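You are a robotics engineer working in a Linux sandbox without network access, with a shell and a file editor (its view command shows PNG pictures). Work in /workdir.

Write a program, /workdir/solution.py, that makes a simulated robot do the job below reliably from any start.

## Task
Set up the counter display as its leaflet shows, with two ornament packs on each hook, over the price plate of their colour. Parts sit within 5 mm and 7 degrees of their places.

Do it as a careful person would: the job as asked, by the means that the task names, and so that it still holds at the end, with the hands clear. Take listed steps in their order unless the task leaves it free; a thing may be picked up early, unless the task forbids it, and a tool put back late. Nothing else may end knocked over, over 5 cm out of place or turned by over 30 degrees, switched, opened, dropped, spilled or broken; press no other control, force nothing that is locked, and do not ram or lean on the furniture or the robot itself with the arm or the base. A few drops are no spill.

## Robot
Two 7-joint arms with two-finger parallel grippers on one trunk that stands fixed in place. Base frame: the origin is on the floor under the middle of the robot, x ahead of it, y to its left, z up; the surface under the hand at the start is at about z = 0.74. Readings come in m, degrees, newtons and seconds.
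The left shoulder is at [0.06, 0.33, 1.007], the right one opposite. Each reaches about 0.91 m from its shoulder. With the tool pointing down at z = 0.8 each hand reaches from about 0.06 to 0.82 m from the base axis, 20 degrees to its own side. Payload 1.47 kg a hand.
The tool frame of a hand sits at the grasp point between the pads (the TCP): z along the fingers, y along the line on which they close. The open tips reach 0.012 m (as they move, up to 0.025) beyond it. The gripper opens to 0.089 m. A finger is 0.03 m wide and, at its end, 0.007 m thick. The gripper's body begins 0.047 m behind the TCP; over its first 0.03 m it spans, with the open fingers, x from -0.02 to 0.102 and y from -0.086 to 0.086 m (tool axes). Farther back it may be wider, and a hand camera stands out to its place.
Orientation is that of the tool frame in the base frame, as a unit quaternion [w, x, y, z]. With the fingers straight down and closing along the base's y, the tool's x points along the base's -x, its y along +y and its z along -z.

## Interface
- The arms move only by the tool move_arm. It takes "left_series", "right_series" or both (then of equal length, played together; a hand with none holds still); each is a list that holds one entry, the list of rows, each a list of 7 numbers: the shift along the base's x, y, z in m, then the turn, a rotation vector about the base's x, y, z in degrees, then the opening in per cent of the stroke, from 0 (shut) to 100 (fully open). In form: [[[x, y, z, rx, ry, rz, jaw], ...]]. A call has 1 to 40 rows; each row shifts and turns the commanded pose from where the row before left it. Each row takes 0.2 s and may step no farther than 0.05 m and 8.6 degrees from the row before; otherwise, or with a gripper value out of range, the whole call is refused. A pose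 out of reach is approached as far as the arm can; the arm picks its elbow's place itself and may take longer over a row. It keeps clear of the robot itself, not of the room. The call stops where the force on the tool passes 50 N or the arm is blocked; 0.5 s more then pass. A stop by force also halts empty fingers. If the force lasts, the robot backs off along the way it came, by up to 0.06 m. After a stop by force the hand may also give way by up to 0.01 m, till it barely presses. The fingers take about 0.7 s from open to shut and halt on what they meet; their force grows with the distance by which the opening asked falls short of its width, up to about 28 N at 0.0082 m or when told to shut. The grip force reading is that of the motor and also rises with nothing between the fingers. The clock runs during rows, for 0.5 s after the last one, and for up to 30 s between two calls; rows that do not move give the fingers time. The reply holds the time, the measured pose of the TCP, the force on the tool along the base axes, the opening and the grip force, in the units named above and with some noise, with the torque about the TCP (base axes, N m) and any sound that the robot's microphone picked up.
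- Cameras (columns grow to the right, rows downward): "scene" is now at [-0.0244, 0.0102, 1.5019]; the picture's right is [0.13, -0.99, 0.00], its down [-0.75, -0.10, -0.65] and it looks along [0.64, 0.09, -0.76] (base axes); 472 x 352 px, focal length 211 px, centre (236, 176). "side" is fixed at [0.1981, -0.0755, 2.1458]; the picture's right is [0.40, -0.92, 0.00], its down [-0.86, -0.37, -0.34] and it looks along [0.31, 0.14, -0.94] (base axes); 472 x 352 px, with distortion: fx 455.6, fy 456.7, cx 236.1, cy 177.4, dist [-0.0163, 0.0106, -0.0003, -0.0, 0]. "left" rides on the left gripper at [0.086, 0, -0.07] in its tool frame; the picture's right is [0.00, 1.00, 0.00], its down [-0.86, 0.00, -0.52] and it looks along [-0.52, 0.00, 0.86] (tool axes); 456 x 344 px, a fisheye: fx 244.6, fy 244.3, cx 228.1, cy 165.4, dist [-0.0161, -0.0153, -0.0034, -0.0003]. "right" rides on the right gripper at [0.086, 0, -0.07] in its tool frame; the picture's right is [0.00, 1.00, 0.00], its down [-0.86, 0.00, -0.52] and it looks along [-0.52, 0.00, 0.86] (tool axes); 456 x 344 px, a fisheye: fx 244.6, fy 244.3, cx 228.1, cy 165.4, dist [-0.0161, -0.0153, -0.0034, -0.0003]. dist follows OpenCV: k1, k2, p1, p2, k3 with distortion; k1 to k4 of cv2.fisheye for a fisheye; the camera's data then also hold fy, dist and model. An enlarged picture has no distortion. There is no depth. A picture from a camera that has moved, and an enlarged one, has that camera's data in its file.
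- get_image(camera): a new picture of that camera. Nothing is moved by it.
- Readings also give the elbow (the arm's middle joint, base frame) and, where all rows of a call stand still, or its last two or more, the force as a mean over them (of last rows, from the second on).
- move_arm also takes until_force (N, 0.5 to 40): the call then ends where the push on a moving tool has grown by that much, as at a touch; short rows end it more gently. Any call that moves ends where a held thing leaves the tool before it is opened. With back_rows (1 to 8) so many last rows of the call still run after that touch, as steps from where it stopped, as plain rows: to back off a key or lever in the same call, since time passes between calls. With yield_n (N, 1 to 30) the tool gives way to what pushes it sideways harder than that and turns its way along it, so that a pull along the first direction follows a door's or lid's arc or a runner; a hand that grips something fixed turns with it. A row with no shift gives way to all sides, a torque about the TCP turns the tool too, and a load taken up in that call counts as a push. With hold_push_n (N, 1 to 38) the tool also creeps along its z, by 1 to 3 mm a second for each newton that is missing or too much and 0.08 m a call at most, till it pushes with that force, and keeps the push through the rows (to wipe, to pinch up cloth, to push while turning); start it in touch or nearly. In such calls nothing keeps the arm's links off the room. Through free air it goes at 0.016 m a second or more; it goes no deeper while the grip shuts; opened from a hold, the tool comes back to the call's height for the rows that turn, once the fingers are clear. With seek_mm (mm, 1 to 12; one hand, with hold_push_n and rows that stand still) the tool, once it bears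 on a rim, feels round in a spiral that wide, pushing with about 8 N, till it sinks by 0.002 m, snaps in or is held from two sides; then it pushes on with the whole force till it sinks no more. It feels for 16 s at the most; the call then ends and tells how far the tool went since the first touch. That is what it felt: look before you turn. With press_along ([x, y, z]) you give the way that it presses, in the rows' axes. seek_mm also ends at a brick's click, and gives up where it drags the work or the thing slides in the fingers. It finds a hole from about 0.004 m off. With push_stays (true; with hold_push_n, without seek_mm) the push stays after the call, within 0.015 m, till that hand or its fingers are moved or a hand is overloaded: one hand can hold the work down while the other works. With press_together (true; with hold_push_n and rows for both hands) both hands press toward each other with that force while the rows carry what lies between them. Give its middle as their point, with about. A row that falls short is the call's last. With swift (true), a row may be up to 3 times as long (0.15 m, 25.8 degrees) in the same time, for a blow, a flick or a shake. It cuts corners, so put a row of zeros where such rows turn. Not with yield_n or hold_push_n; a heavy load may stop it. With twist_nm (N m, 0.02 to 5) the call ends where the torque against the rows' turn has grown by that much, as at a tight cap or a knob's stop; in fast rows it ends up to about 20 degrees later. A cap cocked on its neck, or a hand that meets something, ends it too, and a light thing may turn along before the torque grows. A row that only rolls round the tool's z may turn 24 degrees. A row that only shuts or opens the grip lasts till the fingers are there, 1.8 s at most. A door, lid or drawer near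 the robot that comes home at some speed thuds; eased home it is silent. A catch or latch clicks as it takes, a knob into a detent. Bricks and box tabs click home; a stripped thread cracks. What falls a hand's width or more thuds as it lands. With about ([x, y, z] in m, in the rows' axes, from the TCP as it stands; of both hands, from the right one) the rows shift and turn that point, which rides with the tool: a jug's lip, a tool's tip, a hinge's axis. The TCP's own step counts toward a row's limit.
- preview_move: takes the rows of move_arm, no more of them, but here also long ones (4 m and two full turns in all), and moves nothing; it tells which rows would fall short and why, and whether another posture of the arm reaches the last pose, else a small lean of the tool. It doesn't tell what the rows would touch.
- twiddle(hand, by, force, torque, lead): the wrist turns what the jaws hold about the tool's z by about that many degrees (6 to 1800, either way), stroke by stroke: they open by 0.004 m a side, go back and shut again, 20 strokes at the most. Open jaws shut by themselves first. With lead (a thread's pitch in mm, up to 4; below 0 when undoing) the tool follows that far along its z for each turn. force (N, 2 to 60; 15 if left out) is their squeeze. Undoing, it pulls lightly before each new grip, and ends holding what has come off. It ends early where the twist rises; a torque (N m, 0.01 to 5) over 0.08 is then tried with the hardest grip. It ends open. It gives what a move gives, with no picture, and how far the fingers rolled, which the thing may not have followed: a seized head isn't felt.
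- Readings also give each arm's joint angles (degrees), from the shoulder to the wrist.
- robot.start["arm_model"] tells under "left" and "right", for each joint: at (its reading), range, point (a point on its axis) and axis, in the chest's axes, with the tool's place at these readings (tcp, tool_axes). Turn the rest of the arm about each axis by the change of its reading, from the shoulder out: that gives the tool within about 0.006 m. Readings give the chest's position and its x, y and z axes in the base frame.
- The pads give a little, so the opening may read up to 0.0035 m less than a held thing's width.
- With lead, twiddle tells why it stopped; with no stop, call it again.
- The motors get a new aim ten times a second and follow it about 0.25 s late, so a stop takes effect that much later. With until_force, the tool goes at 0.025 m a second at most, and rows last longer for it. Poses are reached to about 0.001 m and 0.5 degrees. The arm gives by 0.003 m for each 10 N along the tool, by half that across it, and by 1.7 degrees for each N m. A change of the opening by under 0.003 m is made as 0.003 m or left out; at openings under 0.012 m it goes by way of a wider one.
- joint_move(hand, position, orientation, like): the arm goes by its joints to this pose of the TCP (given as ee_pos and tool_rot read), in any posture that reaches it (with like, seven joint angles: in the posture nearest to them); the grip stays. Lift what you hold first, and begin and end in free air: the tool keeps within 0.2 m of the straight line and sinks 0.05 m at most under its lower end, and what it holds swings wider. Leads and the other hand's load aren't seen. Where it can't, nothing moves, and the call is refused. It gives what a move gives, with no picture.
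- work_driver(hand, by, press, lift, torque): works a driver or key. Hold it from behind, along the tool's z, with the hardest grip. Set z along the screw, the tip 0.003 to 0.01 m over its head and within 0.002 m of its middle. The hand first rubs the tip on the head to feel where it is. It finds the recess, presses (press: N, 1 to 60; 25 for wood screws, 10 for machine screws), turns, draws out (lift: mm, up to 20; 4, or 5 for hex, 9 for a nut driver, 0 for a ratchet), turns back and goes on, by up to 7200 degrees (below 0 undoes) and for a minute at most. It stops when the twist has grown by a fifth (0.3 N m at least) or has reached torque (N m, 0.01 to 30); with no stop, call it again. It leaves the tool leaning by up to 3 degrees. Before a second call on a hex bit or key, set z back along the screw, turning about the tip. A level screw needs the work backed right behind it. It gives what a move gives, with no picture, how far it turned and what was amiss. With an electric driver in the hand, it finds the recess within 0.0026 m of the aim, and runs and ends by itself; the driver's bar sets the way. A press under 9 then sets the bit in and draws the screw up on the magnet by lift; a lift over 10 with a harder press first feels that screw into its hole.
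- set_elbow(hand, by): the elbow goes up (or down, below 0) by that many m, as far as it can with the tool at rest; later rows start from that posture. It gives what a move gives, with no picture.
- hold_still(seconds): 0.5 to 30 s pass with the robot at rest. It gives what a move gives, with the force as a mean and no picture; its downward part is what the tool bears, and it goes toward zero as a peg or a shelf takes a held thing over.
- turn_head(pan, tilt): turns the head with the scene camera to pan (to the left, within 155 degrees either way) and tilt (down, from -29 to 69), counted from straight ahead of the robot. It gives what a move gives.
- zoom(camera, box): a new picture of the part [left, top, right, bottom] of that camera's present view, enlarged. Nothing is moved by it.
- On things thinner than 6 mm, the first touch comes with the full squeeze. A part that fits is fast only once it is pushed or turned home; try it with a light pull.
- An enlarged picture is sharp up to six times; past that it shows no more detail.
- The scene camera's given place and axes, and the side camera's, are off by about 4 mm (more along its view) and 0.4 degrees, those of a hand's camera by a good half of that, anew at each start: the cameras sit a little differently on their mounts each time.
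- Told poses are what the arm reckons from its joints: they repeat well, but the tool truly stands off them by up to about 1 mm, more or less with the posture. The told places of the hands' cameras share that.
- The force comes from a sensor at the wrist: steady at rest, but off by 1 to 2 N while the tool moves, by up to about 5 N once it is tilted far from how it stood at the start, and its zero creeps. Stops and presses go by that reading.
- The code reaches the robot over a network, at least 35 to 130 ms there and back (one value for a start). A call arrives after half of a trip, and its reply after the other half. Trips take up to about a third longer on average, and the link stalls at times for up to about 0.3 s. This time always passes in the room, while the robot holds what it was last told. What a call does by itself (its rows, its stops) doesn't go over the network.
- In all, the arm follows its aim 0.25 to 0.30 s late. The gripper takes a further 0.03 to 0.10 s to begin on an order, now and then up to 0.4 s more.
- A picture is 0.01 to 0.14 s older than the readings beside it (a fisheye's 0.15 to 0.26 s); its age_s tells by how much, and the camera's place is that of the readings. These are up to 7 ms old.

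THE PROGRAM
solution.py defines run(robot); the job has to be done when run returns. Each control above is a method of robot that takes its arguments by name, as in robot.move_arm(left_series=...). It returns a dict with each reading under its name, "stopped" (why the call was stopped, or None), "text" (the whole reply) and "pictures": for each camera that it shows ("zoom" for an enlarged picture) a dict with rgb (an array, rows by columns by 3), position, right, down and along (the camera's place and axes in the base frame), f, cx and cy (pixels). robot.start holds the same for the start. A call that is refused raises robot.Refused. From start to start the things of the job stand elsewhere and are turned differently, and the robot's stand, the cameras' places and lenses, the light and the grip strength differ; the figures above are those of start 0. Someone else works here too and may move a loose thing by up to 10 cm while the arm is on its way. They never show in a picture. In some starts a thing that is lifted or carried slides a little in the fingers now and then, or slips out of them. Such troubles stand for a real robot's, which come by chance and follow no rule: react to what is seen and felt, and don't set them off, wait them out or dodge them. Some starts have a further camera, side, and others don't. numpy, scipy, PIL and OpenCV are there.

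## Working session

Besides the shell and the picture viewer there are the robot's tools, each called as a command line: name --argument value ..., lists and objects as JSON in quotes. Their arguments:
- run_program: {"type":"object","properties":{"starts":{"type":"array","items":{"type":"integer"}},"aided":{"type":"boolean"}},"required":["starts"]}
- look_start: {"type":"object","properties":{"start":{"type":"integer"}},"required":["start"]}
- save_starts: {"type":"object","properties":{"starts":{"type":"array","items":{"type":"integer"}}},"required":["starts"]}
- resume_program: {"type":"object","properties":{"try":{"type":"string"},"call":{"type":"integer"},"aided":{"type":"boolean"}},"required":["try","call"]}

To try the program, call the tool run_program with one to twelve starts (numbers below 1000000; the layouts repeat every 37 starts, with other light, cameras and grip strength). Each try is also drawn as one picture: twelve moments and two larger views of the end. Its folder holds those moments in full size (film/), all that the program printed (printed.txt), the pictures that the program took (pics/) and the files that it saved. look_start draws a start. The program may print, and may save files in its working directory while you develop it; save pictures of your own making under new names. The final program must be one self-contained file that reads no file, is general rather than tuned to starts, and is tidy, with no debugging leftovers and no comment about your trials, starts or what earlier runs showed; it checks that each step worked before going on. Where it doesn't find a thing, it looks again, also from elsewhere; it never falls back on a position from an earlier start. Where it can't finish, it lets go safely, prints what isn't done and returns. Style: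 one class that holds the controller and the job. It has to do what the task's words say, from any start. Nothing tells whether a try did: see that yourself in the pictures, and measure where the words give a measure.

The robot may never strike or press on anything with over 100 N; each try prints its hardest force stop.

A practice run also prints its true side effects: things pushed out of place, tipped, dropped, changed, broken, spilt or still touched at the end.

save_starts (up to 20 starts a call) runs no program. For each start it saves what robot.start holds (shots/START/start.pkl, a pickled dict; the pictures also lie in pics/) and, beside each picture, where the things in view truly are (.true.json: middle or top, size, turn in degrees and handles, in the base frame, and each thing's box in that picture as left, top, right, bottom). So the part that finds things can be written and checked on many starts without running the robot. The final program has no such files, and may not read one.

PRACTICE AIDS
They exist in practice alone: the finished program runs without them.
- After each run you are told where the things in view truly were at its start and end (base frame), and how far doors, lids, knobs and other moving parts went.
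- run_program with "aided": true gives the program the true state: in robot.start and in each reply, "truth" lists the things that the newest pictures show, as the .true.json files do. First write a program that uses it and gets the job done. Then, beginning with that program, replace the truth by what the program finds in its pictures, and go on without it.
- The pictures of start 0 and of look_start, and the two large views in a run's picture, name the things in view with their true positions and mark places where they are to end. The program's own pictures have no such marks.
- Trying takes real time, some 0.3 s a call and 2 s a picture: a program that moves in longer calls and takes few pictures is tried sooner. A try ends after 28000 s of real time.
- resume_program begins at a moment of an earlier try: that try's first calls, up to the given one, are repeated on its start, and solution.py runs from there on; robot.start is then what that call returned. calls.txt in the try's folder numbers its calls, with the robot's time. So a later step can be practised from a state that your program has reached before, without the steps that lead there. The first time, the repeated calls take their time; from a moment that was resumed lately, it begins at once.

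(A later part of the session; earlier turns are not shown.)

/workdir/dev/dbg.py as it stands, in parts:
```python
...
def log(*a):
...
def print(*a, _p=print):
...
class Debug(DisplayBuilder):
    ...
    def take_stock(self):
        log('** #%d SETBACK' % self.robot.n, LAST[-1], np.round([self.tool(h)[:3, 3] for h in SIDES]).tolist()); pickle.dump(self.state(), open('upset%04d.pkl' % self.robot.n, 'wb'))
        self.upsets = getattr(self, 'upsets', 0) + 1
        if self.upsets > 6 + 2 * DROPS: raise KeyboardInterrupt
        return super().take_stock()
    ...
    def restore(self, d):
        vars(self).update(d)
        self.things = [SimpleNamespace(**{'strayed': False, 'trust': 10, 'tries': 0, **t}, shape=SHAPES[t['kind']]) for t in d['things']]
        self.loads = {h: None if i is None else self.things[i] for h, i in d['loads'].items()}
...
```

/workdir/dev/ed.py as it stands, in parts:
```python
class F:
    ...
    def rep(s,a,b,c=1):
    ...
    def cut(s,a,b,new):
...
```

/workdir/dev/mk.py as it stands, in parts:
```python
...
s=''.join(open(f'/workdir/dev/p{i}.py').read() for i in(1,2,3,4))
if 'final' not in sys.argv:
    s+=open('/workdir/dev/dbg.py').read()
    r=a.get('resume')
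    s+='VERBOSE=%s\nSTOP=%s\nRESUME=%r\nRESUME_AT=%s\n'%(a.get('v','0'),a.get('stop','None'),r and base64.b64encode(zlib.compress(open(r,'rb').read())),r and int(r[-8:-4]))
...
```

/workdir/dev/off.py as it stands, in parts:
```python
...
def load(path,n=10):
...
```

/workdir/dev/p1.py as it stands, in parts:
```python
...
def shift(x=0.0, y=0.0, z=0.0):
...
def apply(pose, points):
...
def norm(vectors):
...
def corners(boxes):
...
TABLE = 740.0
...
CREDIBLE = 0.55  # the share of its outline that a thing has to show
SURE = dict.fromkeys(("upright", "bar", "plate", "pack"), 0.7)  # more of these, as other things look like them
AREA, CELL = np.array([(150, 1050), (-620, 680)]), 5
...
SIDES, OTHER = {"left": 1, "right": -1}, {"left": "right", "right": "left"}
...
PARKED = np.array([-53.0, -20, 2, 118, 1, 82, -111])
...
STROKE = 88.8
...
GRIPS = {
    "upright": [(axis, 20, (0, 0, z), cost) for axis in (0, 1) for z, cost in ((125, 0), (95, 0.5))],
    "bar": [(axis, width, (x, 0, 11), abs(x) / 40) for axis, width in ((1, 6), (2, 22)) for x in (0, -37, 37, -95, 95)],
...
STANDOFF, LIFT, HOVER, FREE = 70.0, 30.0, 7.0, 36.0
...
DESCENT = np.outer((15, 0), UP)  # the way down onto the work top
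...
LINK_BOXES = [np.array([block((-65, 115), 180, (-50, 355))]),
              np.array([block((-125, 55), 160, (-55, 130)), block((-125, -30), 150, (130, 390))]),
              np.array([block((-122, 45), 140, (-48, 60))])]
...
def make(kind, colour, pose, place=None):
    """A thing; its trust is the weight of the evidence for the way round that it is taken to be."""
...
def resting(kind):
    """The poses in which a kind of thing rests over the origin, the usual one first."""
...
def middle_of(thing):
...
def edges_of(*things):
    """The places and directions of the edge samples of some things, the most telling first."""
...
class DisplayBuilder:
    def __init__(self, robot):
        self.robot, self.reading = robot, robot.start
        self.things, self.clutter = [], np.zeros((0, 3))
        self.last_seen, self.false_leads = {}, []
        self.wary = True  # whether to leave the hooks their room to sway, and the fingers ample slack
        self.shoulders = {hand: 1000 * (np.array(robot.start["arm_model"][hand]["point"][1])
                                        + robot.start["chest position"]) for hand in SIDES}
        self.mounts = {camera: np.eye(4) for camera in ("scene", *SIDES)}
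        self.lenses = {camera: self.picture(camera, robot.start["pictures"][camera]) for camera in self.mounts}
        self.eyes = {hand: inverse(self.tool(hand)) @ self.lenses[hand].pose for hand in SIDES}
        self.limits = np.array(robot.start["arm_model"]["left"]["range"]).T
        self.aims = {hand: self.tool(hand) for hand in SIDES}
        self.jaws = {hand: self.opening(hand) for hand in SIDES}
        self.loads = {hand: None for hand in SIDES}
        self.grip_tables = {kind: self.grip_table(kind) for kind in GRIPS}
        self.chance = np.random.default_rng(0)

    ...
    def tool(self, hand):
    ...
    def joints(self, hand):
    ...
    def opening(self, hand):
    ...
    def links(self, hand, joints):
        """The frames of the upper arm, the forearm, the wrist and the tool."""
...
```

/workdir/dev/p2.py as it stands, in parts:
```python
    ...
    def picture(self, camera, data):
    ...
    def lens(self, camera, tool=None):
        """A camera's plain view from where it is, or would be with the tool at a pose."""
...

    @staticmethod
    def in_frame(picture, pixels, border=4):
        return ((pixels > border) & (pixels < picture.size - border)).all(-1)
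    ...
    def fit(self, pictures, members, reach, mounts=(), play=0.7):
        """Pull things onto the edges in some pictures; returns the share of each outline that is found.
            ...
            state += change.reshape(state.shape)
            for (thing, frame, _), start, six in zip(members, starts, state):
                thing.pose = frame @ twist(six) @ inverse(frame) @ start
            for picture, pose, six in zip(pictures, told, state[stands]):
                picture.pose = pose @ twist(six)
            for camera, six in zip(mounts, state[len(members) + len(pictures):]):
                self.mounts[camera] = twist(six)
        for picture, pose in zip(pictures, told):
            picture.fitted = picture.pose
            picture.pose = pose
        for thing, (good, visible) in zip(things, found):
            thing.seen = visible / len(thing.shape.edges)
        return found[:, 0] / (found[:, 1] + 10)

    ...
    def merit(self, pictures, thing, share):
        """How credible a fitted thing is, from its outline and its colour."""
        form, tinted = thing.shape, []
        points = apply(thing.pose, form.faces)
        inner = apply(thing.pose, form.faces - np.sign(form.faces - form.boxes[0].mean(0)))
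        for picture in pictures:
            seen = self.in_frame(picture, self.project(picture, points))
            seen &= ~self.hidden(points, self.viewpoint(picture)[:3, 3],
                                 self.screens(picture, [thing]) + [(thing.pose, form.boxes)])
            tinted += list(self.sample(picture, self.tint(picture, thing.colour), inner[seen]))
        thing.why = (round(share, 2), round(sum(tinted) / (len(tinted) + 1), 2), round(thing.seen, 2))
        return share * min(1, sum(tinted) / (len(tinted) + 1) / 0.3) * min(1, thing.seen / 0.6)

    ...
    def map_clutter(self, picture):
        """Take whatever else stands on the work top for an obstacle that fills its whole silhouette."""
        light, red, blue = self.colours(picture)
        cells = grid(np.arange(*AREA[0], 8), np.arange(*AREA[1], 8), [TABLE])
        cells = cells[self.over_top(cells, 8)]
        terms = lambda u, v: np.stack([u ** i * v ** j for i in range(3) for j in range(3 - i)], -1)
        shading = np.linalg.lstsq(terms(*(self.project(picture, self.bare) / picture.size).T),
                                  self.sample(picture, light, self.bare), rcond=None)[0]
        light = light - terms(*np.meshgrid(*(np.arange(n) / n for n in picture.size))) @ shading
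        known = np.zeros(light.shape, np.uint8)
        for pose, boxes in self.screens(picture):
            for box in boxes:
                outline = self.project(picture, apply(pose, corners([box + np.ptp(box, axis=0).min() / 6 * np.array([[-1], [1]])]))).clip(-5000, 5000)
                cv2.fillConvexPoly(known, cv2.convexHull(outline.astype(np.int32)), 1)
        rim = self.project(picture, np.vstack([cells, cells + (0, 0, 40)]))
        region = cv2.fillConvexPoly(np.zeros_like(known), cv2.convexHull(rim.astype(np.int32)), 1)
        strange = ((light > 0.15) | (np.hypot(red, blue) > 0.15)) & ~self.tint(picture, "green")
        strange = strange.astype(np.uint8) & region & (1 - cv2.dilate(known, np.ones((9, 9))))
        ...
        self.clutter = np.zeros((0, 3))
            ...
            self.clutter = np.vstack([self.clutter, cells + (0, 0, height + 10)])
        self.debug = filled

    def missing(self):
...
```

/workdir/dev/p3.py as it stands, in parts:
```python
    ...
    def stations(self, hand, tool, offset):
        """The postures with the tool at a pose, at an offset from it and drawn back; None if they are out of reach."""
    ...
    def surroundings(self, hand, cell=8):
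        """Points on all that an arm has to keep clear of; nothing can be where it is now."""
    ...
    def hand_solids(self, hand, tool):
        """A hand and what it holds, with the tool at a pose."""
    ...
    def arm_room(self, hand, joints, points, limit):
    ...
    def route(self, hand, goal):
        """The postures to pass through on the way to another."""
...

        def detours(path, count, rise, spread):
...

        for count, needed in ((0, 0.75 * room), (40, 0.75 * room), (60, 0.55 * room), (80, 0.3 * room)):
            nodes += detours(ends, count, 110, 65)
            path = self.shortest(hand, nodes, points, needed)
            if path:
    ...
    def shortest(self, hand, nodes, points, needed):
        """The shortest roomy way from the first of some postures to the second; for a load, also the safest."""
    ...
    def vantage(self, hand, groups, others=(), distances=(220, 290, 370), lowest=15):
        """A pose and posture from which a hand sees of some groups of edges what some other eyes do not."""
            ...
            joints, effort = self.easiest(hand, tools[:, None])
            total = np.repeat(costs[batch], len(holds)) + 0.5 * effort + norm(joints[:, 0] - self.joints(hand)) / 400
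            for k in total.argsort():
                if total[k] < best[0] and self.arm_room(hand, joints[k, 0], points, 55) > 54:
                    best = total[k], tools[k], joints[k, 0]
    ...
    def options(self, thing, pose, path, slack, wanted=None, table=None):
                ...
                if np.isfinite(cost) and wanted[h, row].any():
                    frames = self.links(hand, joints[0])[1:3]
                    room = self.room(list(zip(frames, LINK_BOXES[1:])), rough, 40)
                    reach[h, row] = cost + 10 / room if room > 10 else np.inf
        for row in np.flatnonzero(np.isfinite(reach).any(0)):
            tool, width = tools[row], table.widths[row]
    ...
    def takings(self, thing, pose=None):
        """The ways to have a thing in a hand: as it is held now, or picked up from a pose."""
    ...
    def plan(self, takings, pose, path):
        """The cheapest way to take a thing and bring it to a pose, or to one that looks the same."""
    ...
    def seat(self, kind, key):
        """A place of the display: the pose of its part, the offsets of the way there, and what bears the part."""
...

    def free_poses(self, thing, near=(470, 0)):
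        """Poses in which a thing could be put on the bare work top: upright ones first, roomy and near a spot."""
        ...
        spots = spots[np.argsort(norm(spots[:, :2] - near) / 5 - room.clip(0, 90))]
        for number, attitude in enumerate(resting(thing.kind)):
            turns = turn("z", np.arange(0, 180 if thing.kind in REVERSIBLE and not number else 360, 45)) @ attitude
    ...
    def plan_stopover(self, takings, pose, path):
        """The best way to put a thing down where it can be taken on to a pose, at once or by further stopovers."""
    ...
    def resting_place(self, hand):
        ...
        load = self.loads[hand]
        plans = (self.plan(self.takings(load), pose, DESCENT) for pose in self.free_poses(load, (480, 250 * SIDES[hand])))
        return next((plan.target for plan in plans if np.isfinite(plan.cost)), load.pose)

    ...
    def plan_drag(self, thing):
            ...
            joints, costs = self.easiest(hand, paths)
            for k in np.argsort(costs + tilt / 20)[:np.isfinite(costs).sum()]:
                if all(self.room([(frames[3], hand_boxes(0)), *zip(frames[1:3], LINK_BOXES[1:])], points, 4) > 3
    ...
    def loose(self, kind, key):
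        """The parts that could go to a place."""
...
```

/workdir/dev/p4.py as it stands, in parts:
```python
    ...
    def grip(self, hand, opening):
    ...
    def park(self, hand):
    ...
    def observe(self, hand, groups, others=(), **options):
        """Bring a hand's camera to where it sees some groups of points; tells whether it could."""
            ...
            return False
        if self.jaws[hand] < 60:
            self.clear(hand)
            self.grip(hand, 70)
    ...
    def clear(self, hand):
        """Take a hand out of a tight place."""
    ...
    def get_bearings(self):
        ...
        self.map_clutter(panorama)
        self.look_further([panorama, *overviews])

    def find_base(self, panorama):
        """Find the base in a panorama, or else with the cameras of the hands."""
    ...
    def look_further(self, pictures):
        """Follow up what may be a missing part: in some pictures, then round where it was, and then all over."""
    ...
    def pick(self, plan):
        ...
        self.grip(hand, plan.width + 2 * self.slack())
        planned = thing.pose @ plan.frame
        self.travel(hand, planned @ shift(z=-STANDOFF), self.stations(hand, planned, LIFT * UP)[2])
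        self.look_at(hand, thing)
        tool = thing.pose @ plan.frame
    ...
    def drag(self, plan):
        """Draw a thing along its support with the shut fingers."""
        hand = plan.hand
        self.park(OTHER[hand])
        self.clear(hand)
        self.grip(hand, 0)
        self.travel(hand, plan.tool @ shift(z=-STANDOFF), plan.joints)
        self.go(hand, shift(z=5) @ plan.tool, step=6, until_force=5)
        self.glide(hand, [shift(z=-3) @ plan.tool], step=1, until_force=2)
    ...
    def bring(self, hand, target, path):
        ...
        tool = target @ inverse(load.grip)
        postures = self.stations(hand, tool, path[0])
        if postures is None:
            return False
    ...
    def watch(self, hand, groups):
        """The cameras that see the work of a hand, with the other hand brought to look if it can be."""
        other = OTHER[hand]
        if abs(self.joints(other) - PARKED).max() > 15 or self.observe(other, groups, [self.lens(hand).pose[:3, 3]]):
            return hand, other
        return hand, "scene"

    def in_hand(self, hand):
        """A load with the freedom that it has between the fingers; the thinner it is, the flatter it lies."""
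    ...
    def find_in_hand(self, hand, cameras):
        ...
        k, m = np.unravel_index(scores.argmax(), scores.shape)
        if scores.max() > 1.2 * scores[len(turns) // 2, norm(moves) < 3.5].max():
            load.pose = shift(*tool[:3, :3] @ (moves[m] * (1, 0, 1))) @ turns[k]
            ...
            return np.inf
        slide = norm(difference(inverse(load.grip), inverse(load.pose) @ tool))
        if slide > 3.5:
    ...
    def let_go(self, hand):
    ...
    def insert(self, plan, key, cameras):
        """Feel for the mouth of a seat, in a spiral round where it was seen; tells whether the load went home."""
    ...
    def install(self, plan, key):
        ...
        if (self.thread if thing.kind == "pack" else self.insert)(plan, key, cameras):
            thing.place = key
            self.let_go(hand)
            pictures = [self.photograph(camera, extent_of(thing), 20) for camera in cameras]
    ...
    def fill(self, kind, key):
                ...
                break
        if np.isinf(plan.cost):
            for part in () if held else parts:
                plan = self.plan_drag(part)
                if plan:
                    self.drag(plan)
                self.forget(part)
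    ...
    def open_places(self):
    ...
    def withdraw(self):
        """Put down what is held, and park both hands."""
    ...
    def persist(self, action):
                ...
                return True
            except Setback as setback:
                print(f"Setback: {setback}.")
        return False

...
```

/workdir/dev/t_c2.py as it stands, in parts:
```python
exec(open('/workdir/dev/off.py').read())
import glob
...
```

```bash
cd /workdir; grep -h -B1 "SLIDE" runs/02[0-6]_start*/log.txt | grep -v "^--" | paste - - | sed 's/  */ /g' | cut -c1-130; python3 - <<'E'
import re,glob,collections,numpy as np
D=collections.defaultdict(list)
for f in glob.glob('/workdir/runs/02[4-6]_start*/log.txt'):
    L=open(f).read().splitlines()
    for a,b in zip(L,L[1:]):
        m=re.match(r'  fit o\d+ (\w+) ([\d.]+)/([\d.]+) \[[^\]]*\] wob \[\s*\S+\s+\S+\s*\]',a)
        if m and m[1]!='base' and 'misfit' not in b: D[m[1]].append(float(m[2]))
for k,v in D.items(): print(k,len(v),np.percentile(v,[0,2,10,50,90]).round(2))
E
```

```text
 fit o12 upright 0.81/0.99 [ 1.2 -1.2 -1.7 -0.2 -0.6 -0.7] wob [1.6 1.7]	 SLIDE 9.0
 fit o18 bar 0.83/0.95 [ 1. 0.2 0. 0.1 -0.1 0.2] wob [1.1 0.9]	 SLIDE 6.5
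 fit o23 hook 0.75/1.02 [-0.1 0.3 -3.2 0.5 -3.2 -0.3] wob [1.2 0.8]	 SLIDE 4.5
 fit o63 pack 0.84/0.91 [-0.1 0. -4. 0.6 -0. -0.2] wob [1.6 1.6]	 SLIDE 3.9
 fit o26 hook 0.82/1.13 [-0.4 -0.1 -0.7 0.1 -2.4 0.2] wob [1. 1.7]	 SLIDE 5.5
 fit o19 hook 0.86/1.01 [ 1.5 0.2 -3.7 -0.1 0.8 0.4] wob [1.7 1.2]	 SLIDE 4.3
 fit o16 upright 0.80/0.81 [-1.6 0.4 1.1 -0.8 0.7 -1.2] wob [2. 1.9]	 SLIDE 16.9
 fit o38 hook 0.85/1.15 [-0. 0.5 -3.6 1.8 -0.2 0.4] wob [1.9 1.9]	 SLIDE 4.5
 fit o42 hook 0.89/0.76 [-0.1 0.3 -1.9 2.9 -0.1 -0.3] wob [1. 1.1]	 SLIDE 3.7
 fit o45 hook 0.81/1.13 [ 0.6 0.2 -2.5 0. -6.9 0.1] wob [1.2 1.8]	 SLIDE 8.5
 fit o67 pack 0.89/0.82 [-0.4 0.6 -1.2 0.4 -0.1 0.5] wob [1.4 1.3]	 SLIDE 10.9
 fit o7 upright 0.92/0.92 [-0. 0.9 -2. 0.5 0.2 -0. ] wob [2.2 1.8]	 SLIDE 18.1
 fit o20 hook 0.81/0.88 [ 1.2 0.1 -3.4 -0.1 0.4 0.4] wob [1.1 0.8]	 SLIDE 3.7
 fit o47 plate 0.91/1.01 [ 0. -0.7 -3.6 -0.1 0.3 0. ] wob [0.9 1.6]	 SLIDE 3.7
 fit o56 pack 0.90/0.72 [-0.1 -1.3 -1.3 -2. 0. -0. ] wob [1. 1.1]	 SLIDE 9.5
 fit o66 pack 0.94/1.00 [ 0.1 0. 0.3 0.6 -0. -0.1] wob [0.7 0.6]	 SLIDE 6.0
 fit o11 upright 0.88/0.84 [-2.4 -0.4 0.4 -0.1 0.3 0.3] wob [0.5 1.4]	 SLIDE 4.4
 fit o47 plate 0.84/0.89 [-2.2 -0.4 -4.2 0. 4. -0.1] wob [0.6 1.6]	 SLIDE 5.2
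 fit o75 pack 0.86/0.90 [ 0.1 1.1 0.1 1.4 -0.5 -0.2] wob [0.3 1.6]	 SLIDE 4.0
 fit o82 pack 0.46/0.06 [ 0. 0.1 1.7 -0.8 -0.1 0. ] wob [0. 0.6]	 SLIDE 8.4
 fit o83 pack 0.91/0.71 [ 0.2 0.7 -0.5 0.7 0.1 -0. ] wob [1.6 0.7]	 SLIDE 8.6
 fit o41 hook 0.81/1.17 [-2.9 -0.1 -0.5 0.6 -1. -0.7] wob [1. 2.4]	 SLIDE 3.9
 fit o9 upright 0.80/0.83 [-0.2 -0.5 -4.6 1. -0.1 -0.1] wob [4.5 2.7]	 SLIDE 19.7
 fit o10 upright 0.85/1.04 [-1.4 0.5 -3.6 0.7 0.5 -0.3] wob [1.9 1.4]	 SLIDE 4.0
 fit o69 pack 0.89/1.15 [ 0.3 -0.1 -0.5 -0.8 -0.1 0.2] wob [0.6 1.2]	 SLIDE 8.5
 fit o77 pack 0.59/0.32 [-0.2 0.3 2.2 -1.6 -0.2 0.1] wob [1.9 0.6]	 SLIDE 6.1
 fit o78 pack 0.69/0.69 [ 0.1 -0.5 3. -2.6 -0. 0.7] wob [1.4 1.7]	 SLIDE 4.7
 fit o21 hook 0.74/1.03 [ 0.4 0. -0.4 0. -0.8 0. ] wob [1. 0.9]	 SLIDE 9.6
 fit o72 hook 0.76/1.14 [-2.9 -0.2 -2.4 -0.5 -0.2 -0.1] wob [1.8 1.1]	 SLIDE 3.9
 fit o92 hook 0.83/1.08 [-0.4 0.8 -3.7 0.7 -0.7 -0.4] wob [2. 2.4]	 SLIDE 3.7
 fit o8 upright 0.78/1.01 [ 0.7 -2.7 0.3 -1.1 -0.3 0.3] wob [1. 1.]	 SLIDE 21.2
 fit o48 hook 0.82/1.22 [ 1.3 0.3 -0.2 0.1 -2.1 0.1] wob [0.6 0.9]	 SLIDE 7.8
 fit o84 pack 0.82/0.63 [ 0. 1.5 -1.4 0.5 -0. 0.1] wob [1.6 1.5]	 SLIDE 6.6
 fit o8 hook 0.84/1.07 [ 2. -0.3 -2.4 -0.1 1.7 -0.2] wob [1.5 1.3]	 SLIDE 4.4
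 fit o51 plate 0.46/1.18 [ 0. 1.4 -0.8 0.6 -0. 0.4] wob [1.5 2. ]	 SLIDE 43.6
upright 66 [0.73 0.74 0.78 0.87 0.92]
hook 108 [0.58 0.6  0.67 0.76 0.85]
bar 17 [0.74 0.75 0.77 0.82 0.88]
plate 40 [0.46 0.66 0.8  0.92 0.96]
pack 148 [0.39 0.59 0.76 0.88 0.92]
```

```bash
cd /workdir/dev; cat ed.py; cp -r /workdir/dev /workdir/dev_bak26; cat > e1.py <<'E'
from ed import F
with F('p1.py') as f:
    f.rep('''for z, cost in ((125, 0), (95, 0.5))],''','''for z, cost in ((125, 0), (95, 0.5), (60, 1.5), (25, 2))],''')
    f.rep('''SURE = dict.fromkeys(("upright", "bar", "plate", "pack"), 0.7)  # more of these, as other things look like them''',
          '''SURE = {"upright": 0.7, "bar": 0.7, "hook": 0.65, "plate": 0.7, "pack": 0.7}  # more of these, as they have doubles''')
    f.rep('''        self.jaws = {hand: self.opening(hand) for hand in SIDES}
''','''        self.jaws = {hand: min(self.opening(hand), STROKE) for hand in SIDES}
        self.visits = []  # the hands' poses at their work since a place was last filled
''')
with F('p2.py') as f:
    f.rep("            picture.fitted = picture.pose\n","")
    f.rep("        thing.why = (round(share, 2), round(sum(tinted) / (len(tinted) + 1), 2), round(thing.seen, 2))\n","")
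    f.rep("        self.debug = filled\n","")
with F('p3.py') as f:
    f.rep('''    @staticmethod
    def nearer_first(thing):''','''    def staleness(self, hand, tools):
        """A cost for those poses of a hand that are like its recent ones, so that a new try differs from the last."""
        eye = self.eyes[hand][:, 3]
        return sum((np.exp(-(norm(tools @ eye - tool @ eye) / 50) ** 2) for other, tool in self.visits if other == hand),
                   np.zeros(len(tools))) ** 2

    @staticmethod
    def nearer_first(thing):''')
    f.rep('''        for count, needed in ((0, 0.75 * room), (40, 0.75 * room), (60, 0.55 * room), (80, 0.3 * room)):
            nodes += detours(ends, count, 110, 65)
''','''        for count, share in ((0, 0.75), (40, 0.75), (60, 0.55), (60, 0.55), (80, 0.3)):
            needed = share * room
            nodes += detours(ends if len(nodes) < 45 else [ends[0], PARKED, goal], count, 110, 65)
''')
    f.rep('''            total = np.repeat(costs[batch], len(holds)) + 0.5 * effort + norm(joints[:, 0] - self.joints(hand)) / 400
''','''            total = np.repeat(costs[batch], len(holds)) + 0.5 * effort + norm(joints[:, 0] - self.joints(hand)) / 400
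            total += self.staleness(hand, tools)
''')
    f.rep('''                    frames = self.links(hand, joints[0])[1:3]
                    room = self.room(list(zip(frames, LINK_BOXES[1:])), rough, 40)
                    reach[h, row] = cost + 10 / room if room > 10 else np.inf
''','''                    room = min(self.room(zip(self.links(hand, posture)[1:3], LINK_BOXES[1:]), rough, 40)
                               for posture in joints[::2])
                    reach[h, row] = cost + 10 / room if room > 10 else np.inf
            reach[h] += self.staleness(hand, tools)
''')
    f.rep('''    def free_poses(self, thing, near=(470, 0)):''','''    def free_poses(self, thing, near=(470, 0), further=()):''')
    f.rep('''enumerate(resting(thing.kind)):''','''enumerate([*resting(thing.kind), *further]):''')
    f.rep('''        plans = (self.plan(self.takings(load), pose, DESCENT) for pose in self.free_poses(load, (480, 250 * SIDES[hand])))
''','''        lowest = min(apply(pose, corners(boxes))[:, 2].min() for pose, boxes in self.hand_solids(hand, self.tool(hand)))
        as_held = shift(*-middle_of(load)[:2], 3 - lowest) @ load.pose
        poses = self.free_poses(load, (480, 250 * SIDES[hand]), [as_held])
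        plans = (self.plan(self.takings(load), pose, DESCENT) for pose in poses)
''')
    f.rep('''            for k in np.argsort(costs + tilt / 20)[:np.isfinite(costs).sum()]:''','''            for k in np.argsort(costs + tilt / 20 + self.staleness(hand, tools))[:np.isfinite(costs).sum()]:''')
with F('p4.py') as f:
    f.rep('''        if self.jaws[hand] < 60:
''','''        self.visits.append((hand, tool))
        if self.jaws[hand] < 60:
''')
    f.rep('''        planned = thing.pose @ plan.frame
''','''        planned = thing.pose @ plan.frame
        self.visits.append((hand, planned))
''')
    f.rep('''        hand = plan.hand
        self.park(OTHER[hand])
        self.clear(hand)
        self.grip(hand, 0)
''','''        hand = plan.hand
        self.visits.append((hand, plan.tool))
        self.park(OTHER[hand])
        self.clear(hand)
        self.grip(hand, 0)
''')
    f.rep('''        postures = self.stations(hand, tool, path[0])
''','''        self.visits.append((hand, tool))
        postures = self.stations(hand, tool, path[0])
''')
    f.rep('''        other = OTHER[hand]
        if abs(self.joints(other) - PARKED).max() > 15 or self.observe(other, groups, [self.lens(hand).pose[:3, 3]]):
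            return hand, other
        return hand, "scene"
''','''        return hand, OTHER[hand] if self.observe(OTHER[hand], groups, [self.lens(hand).pose[:3, 3]]) else "scene"
''')
    f.cut('''        if scores.max() > 1.2 * scores[len(turns) // 2, norm(moves) < 3.5].max():''','''        slide = norm(''','''        guesses = [(load.pose, 0.45)]
        if scores.max() > 1.2 * scores[len(turns) // 2, norm(moves) < 3.5].max():
            guesses.insert(0, (shift(*tool[:3, :3] @ (moves[m] * (1, 0, 1))) @ turns[k], 0.65))
        for load.pose, needed in guesses:
            if self.fit(pictures, [self.in_hand(hand)], 4, play=1.2)[0] > needed:
                break
        else:
            load.pose = tool @ load.grip
            return np.inf
''')
    f.rep('''            thing.place = key
            self.let_go(hand)''','''            thing.place, self.visits = key, []
            self.let_go(hand)''')
    f.rep('''        if np.isinf(plan.cost):
            for part in () if held else parts:
''','''        if np.isinf(plan.cost):
            if held:
                return self.withdraw()
            for part in parts:
''')
    f.rep('''            except Setback as setback:
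                print(f"Setback: {setback}.")
        return False''','''            except (Setback, self.robot.Refused) as setback:
                print(f"Setback: {setback}.")
        return False''')
    f.rep('''            except Setback as setback:
                print(f"Setback: {setback}.")
                upset = True''','''            except (Setback, self.robot.Refused) as setback:
                print(f"Setback: {setback}.")
                upset = True''')
    f.rep('''        self.look_further([panorama, *overviews])
''','''        self.look_further([panorama, *overviews])
        self.visits = []
''')
with F('mk.py') as f:
    f.rep('''    s+=open('/workdir/dev/dbg.py').read()
''','''    for x,y in (("told):\\n            picture.pose = pose\\n","told):\\n            picture.fitted = picture.pose; picture.pose = pose\\n"),("        return share * min(1, sum(tinted)","        thing.why = (round(share, 2), round(sum(tinted) / (len(tinted) + 1), 2), round(thing.seen, 2))\\n        return share * min(1, sum(tinted)")):
        assert s.count(x)==1,x; s=s.replace(x,y)
    s+=open('/workdir/dev/dbg.py').read()
''')
with F('dbg.py') as f:
    f.rep("        if self.upsets > 6 + 2 * DROPS: raise KeyboardInterrupt","        self.ups = getattr(self, 'ups', Counter()); self.ups[len(self.open_places())] += 1\n        if max(self.ups.values()) > 4: raise KeyboardInterrupt")
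    f.rep("        vars(self).update(d)\n","        vars(self).update(d); self.ups = Counter()\n")
E
python3 e1.py && python3 mk.py && grep -n "slide = norm" -B14 -A6 p4.py | head -40
```

```text
class F:
    def __init__(s,n): s.n='/workdir/dev/'+n; s.s=open(s.n).read()
    def __enter__(s): return s
    def __exit__(s,t,*a):
        if t is None: open(s.n,'w').write(s.s)
    def rep(s,a,b,c=1):
        assert a in s.s,a
        s.s=s.s.replace(a,b,c)
    def cut(s,a,b,new):
        i=s.s.index(a); j=s.s.index(b,i) if b else len(s.s); s.s=s.s[:i]+new+s.s[j:]
2190 lines
372-        turns = pivot @ turn("y", around(40, min(3.0, 110 / load.shape.radius))) @ inverse(pivot) @ load.pose
373-        moves = grid(around(20, 2), around(2, 2), around(20, 2))
374-        screens = [self.screens(picture, [load]) for picture in pictures]
375-        scores = self.sweep(pictures, load.shape, turns, moves @ tool[:3, :3].T, 2.5, screens)
376-        k, m = np.unravel_index(scores.argmax(), scores.shape)
377-        guesses = [(load.pose, 0.45)]
378-        if scores.max() > 1.2 * scores[len(turns) // 2, norm(moves) < 3.5].max():
379-            guesses.insert(0, (shift(*tool[:3, :3] @ (moves[m] * (1, 0, 1))) @ turns[k], 0.65))
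380-        for load.pose, needed in guesses:
381-            if self.fit(pictures, [self.in_hand(hand)], 4, play=1.2)[0] > needed:
382-                break
383-        else:
384-            load.pose = tool @ load.grip
385-            return np.inf
386:        slide = norm(difference(inverse(load.grip), inverse(load.pose) @ tool))
387-        if slide > 3.5:
388-            load.grip = inverse(tool) @ load.pose
389-        load.pose = tool @ load.grip
390-        return slide
391-
392-    def let_go(self, hand):
```

```bash
cd /workdir/dev; cat > e2.py <<'E'
from ed import F
with F('p3.py') as f:
    f.cut('''        for count, share in ((0, 0.75), (40, 0.75)''','''            path = self.shortest(hand, nodes, points, needed)''','''        for count, share, via in ((0, 0.75, []), (40, 0.75, []), (60, 0.55, []), (60, 0.55, [PARKED]), (80, 0.3, [])):
            needed = share * room
            nodes += [*via, *detours([ends[0], *via, goal], count, 110, 65)]
''')
E
python3 e2.py; cat > t_way.py <<'E'
exec(open('/workdir/dev/off.py').read())
for run,n in (('026_start19/upset0879',19),('026_start19/upset1119',19),('026_start21/upset0589',21)):
    b=load(f'/workdir/runs/{run}.pkl',n); hand='left'; b.visits=[]
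    pts=b.surroundings(hand); print(run,b.joints(hand),b.arm_room(hand,b.joints(hand),pts,FREE))
    spot=list(b.last_seen.values())[-1]
    for i in range(6):
        th=make('hook','dark',shift(*spot[:2]+b.chance.normal(0,120,2),TABLE))
        tool,q=b.vantage(hand,[edges_of(th)],[b.lens(hand).pose[:3,3]],lowest=28)
        if tool is None: print('none'); continue
        t=time.time()
        try: r=b.route(hand,q); print(len(r),[bool(np.allclose(x,PARKED)) for x in r].count(True),'%.1f'%(time.time()-t),np.round(q))
        except Setback: print('FAIL',np.round(q),time.time()-t)
b=load('/workdir/runs/026_start13/state0550.pkl',13); b.visits=[]
parts=b.loose('plate','blue'); pose,path,_=b.seat('plate','blue'); b.wary=True
t=time.time(); tk=b.takings(parts[0]); p=b.plan_stopover(tk,pose,path); print(p.cost,time.time()-t); print(p.hand,p.thing.pose@p.frame,p.target)
E
python3 t_way.py
```

```text
026_start19/upset0879 [-72.7  63.2  16.1  60.2  41.6 101.1 -75.1] 36.0
4 0 9.4 [ 20.  24.  -8. 102. -18.  78.  45.]
4 0 5.4 [ 15.  47.  -5.  65. -17.  91.  40.]
4 0 8.6 [ 18.  22.  -6. 111. -23.  84.  45.]
4 0 2.8 [  0.  10.  -0. 126. -21.  86. -20.]
2 0 0.2 [-135.    7.   60.  138.   46.   62.   45.]
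2 0 0.2 [-148.    4.   81.  142.   62.   50.   50.]
026_start19/upset1119 [ 17.4  56.5  -8.6  58.9 -43.   81.3 115. ] 36.0
4 0 9.0 [-24.   4. -35. 138.  57.  58. 120.]
3 0 0.5 [  46.   10.   -6.  130.  -55.   55. -125.]
3 0 0.4 [  53.   20.  -16.  118.  -43.   62. -125.]
3 0 0.3 [  90.    6.  -45.  136.  -33.   70. -110.]
3 0 0.4 [  32.   -3.   15.  139.  -35.   57. -135.]
4 0 2.6 [-59.   3.   9. 137.  33.  74. 105.]
026_start21/upset0589 [-59.8  57.7   4.8  61.   44.   91.3 -15. ] 36.0
4 0 6.7 [  0.  29.   7.  91.   2.  58. -70.]
4 0 6.5 [ -4.  43.  10.  72.  15.  73. -90.]
4 0 1.5 [ 37.   5. -20. 133.  -8.  88. -10.]
3 0 6.8 [ 60.  25.  -3.  96. -39.  55. -85.]
4 0 18.7 [-23.   7.  75. 134. -59.  45. -70.]
4 0 14.1 [ 18.  20.   3. 113.  16.  88. -55.]
7.848531939022699 31.28801918029785
left [[ -0.71  -0.06  -0.71 464.67]
 [ -0.04   1.    -0.04 122.42]
 [  0.71   0.    -0.71 777.33]
 [  0.     0.     0.     1.  ]] [[ -0.   1.   0. 375.]
 [ -0.  -0.   1.  35.]
 [  1.   0.   0. 763.]
 [  0.   0.   0.   1.]]
```

```bash
cd /workdir/dev; python3 mk.py
```

```text
2190 lines
```

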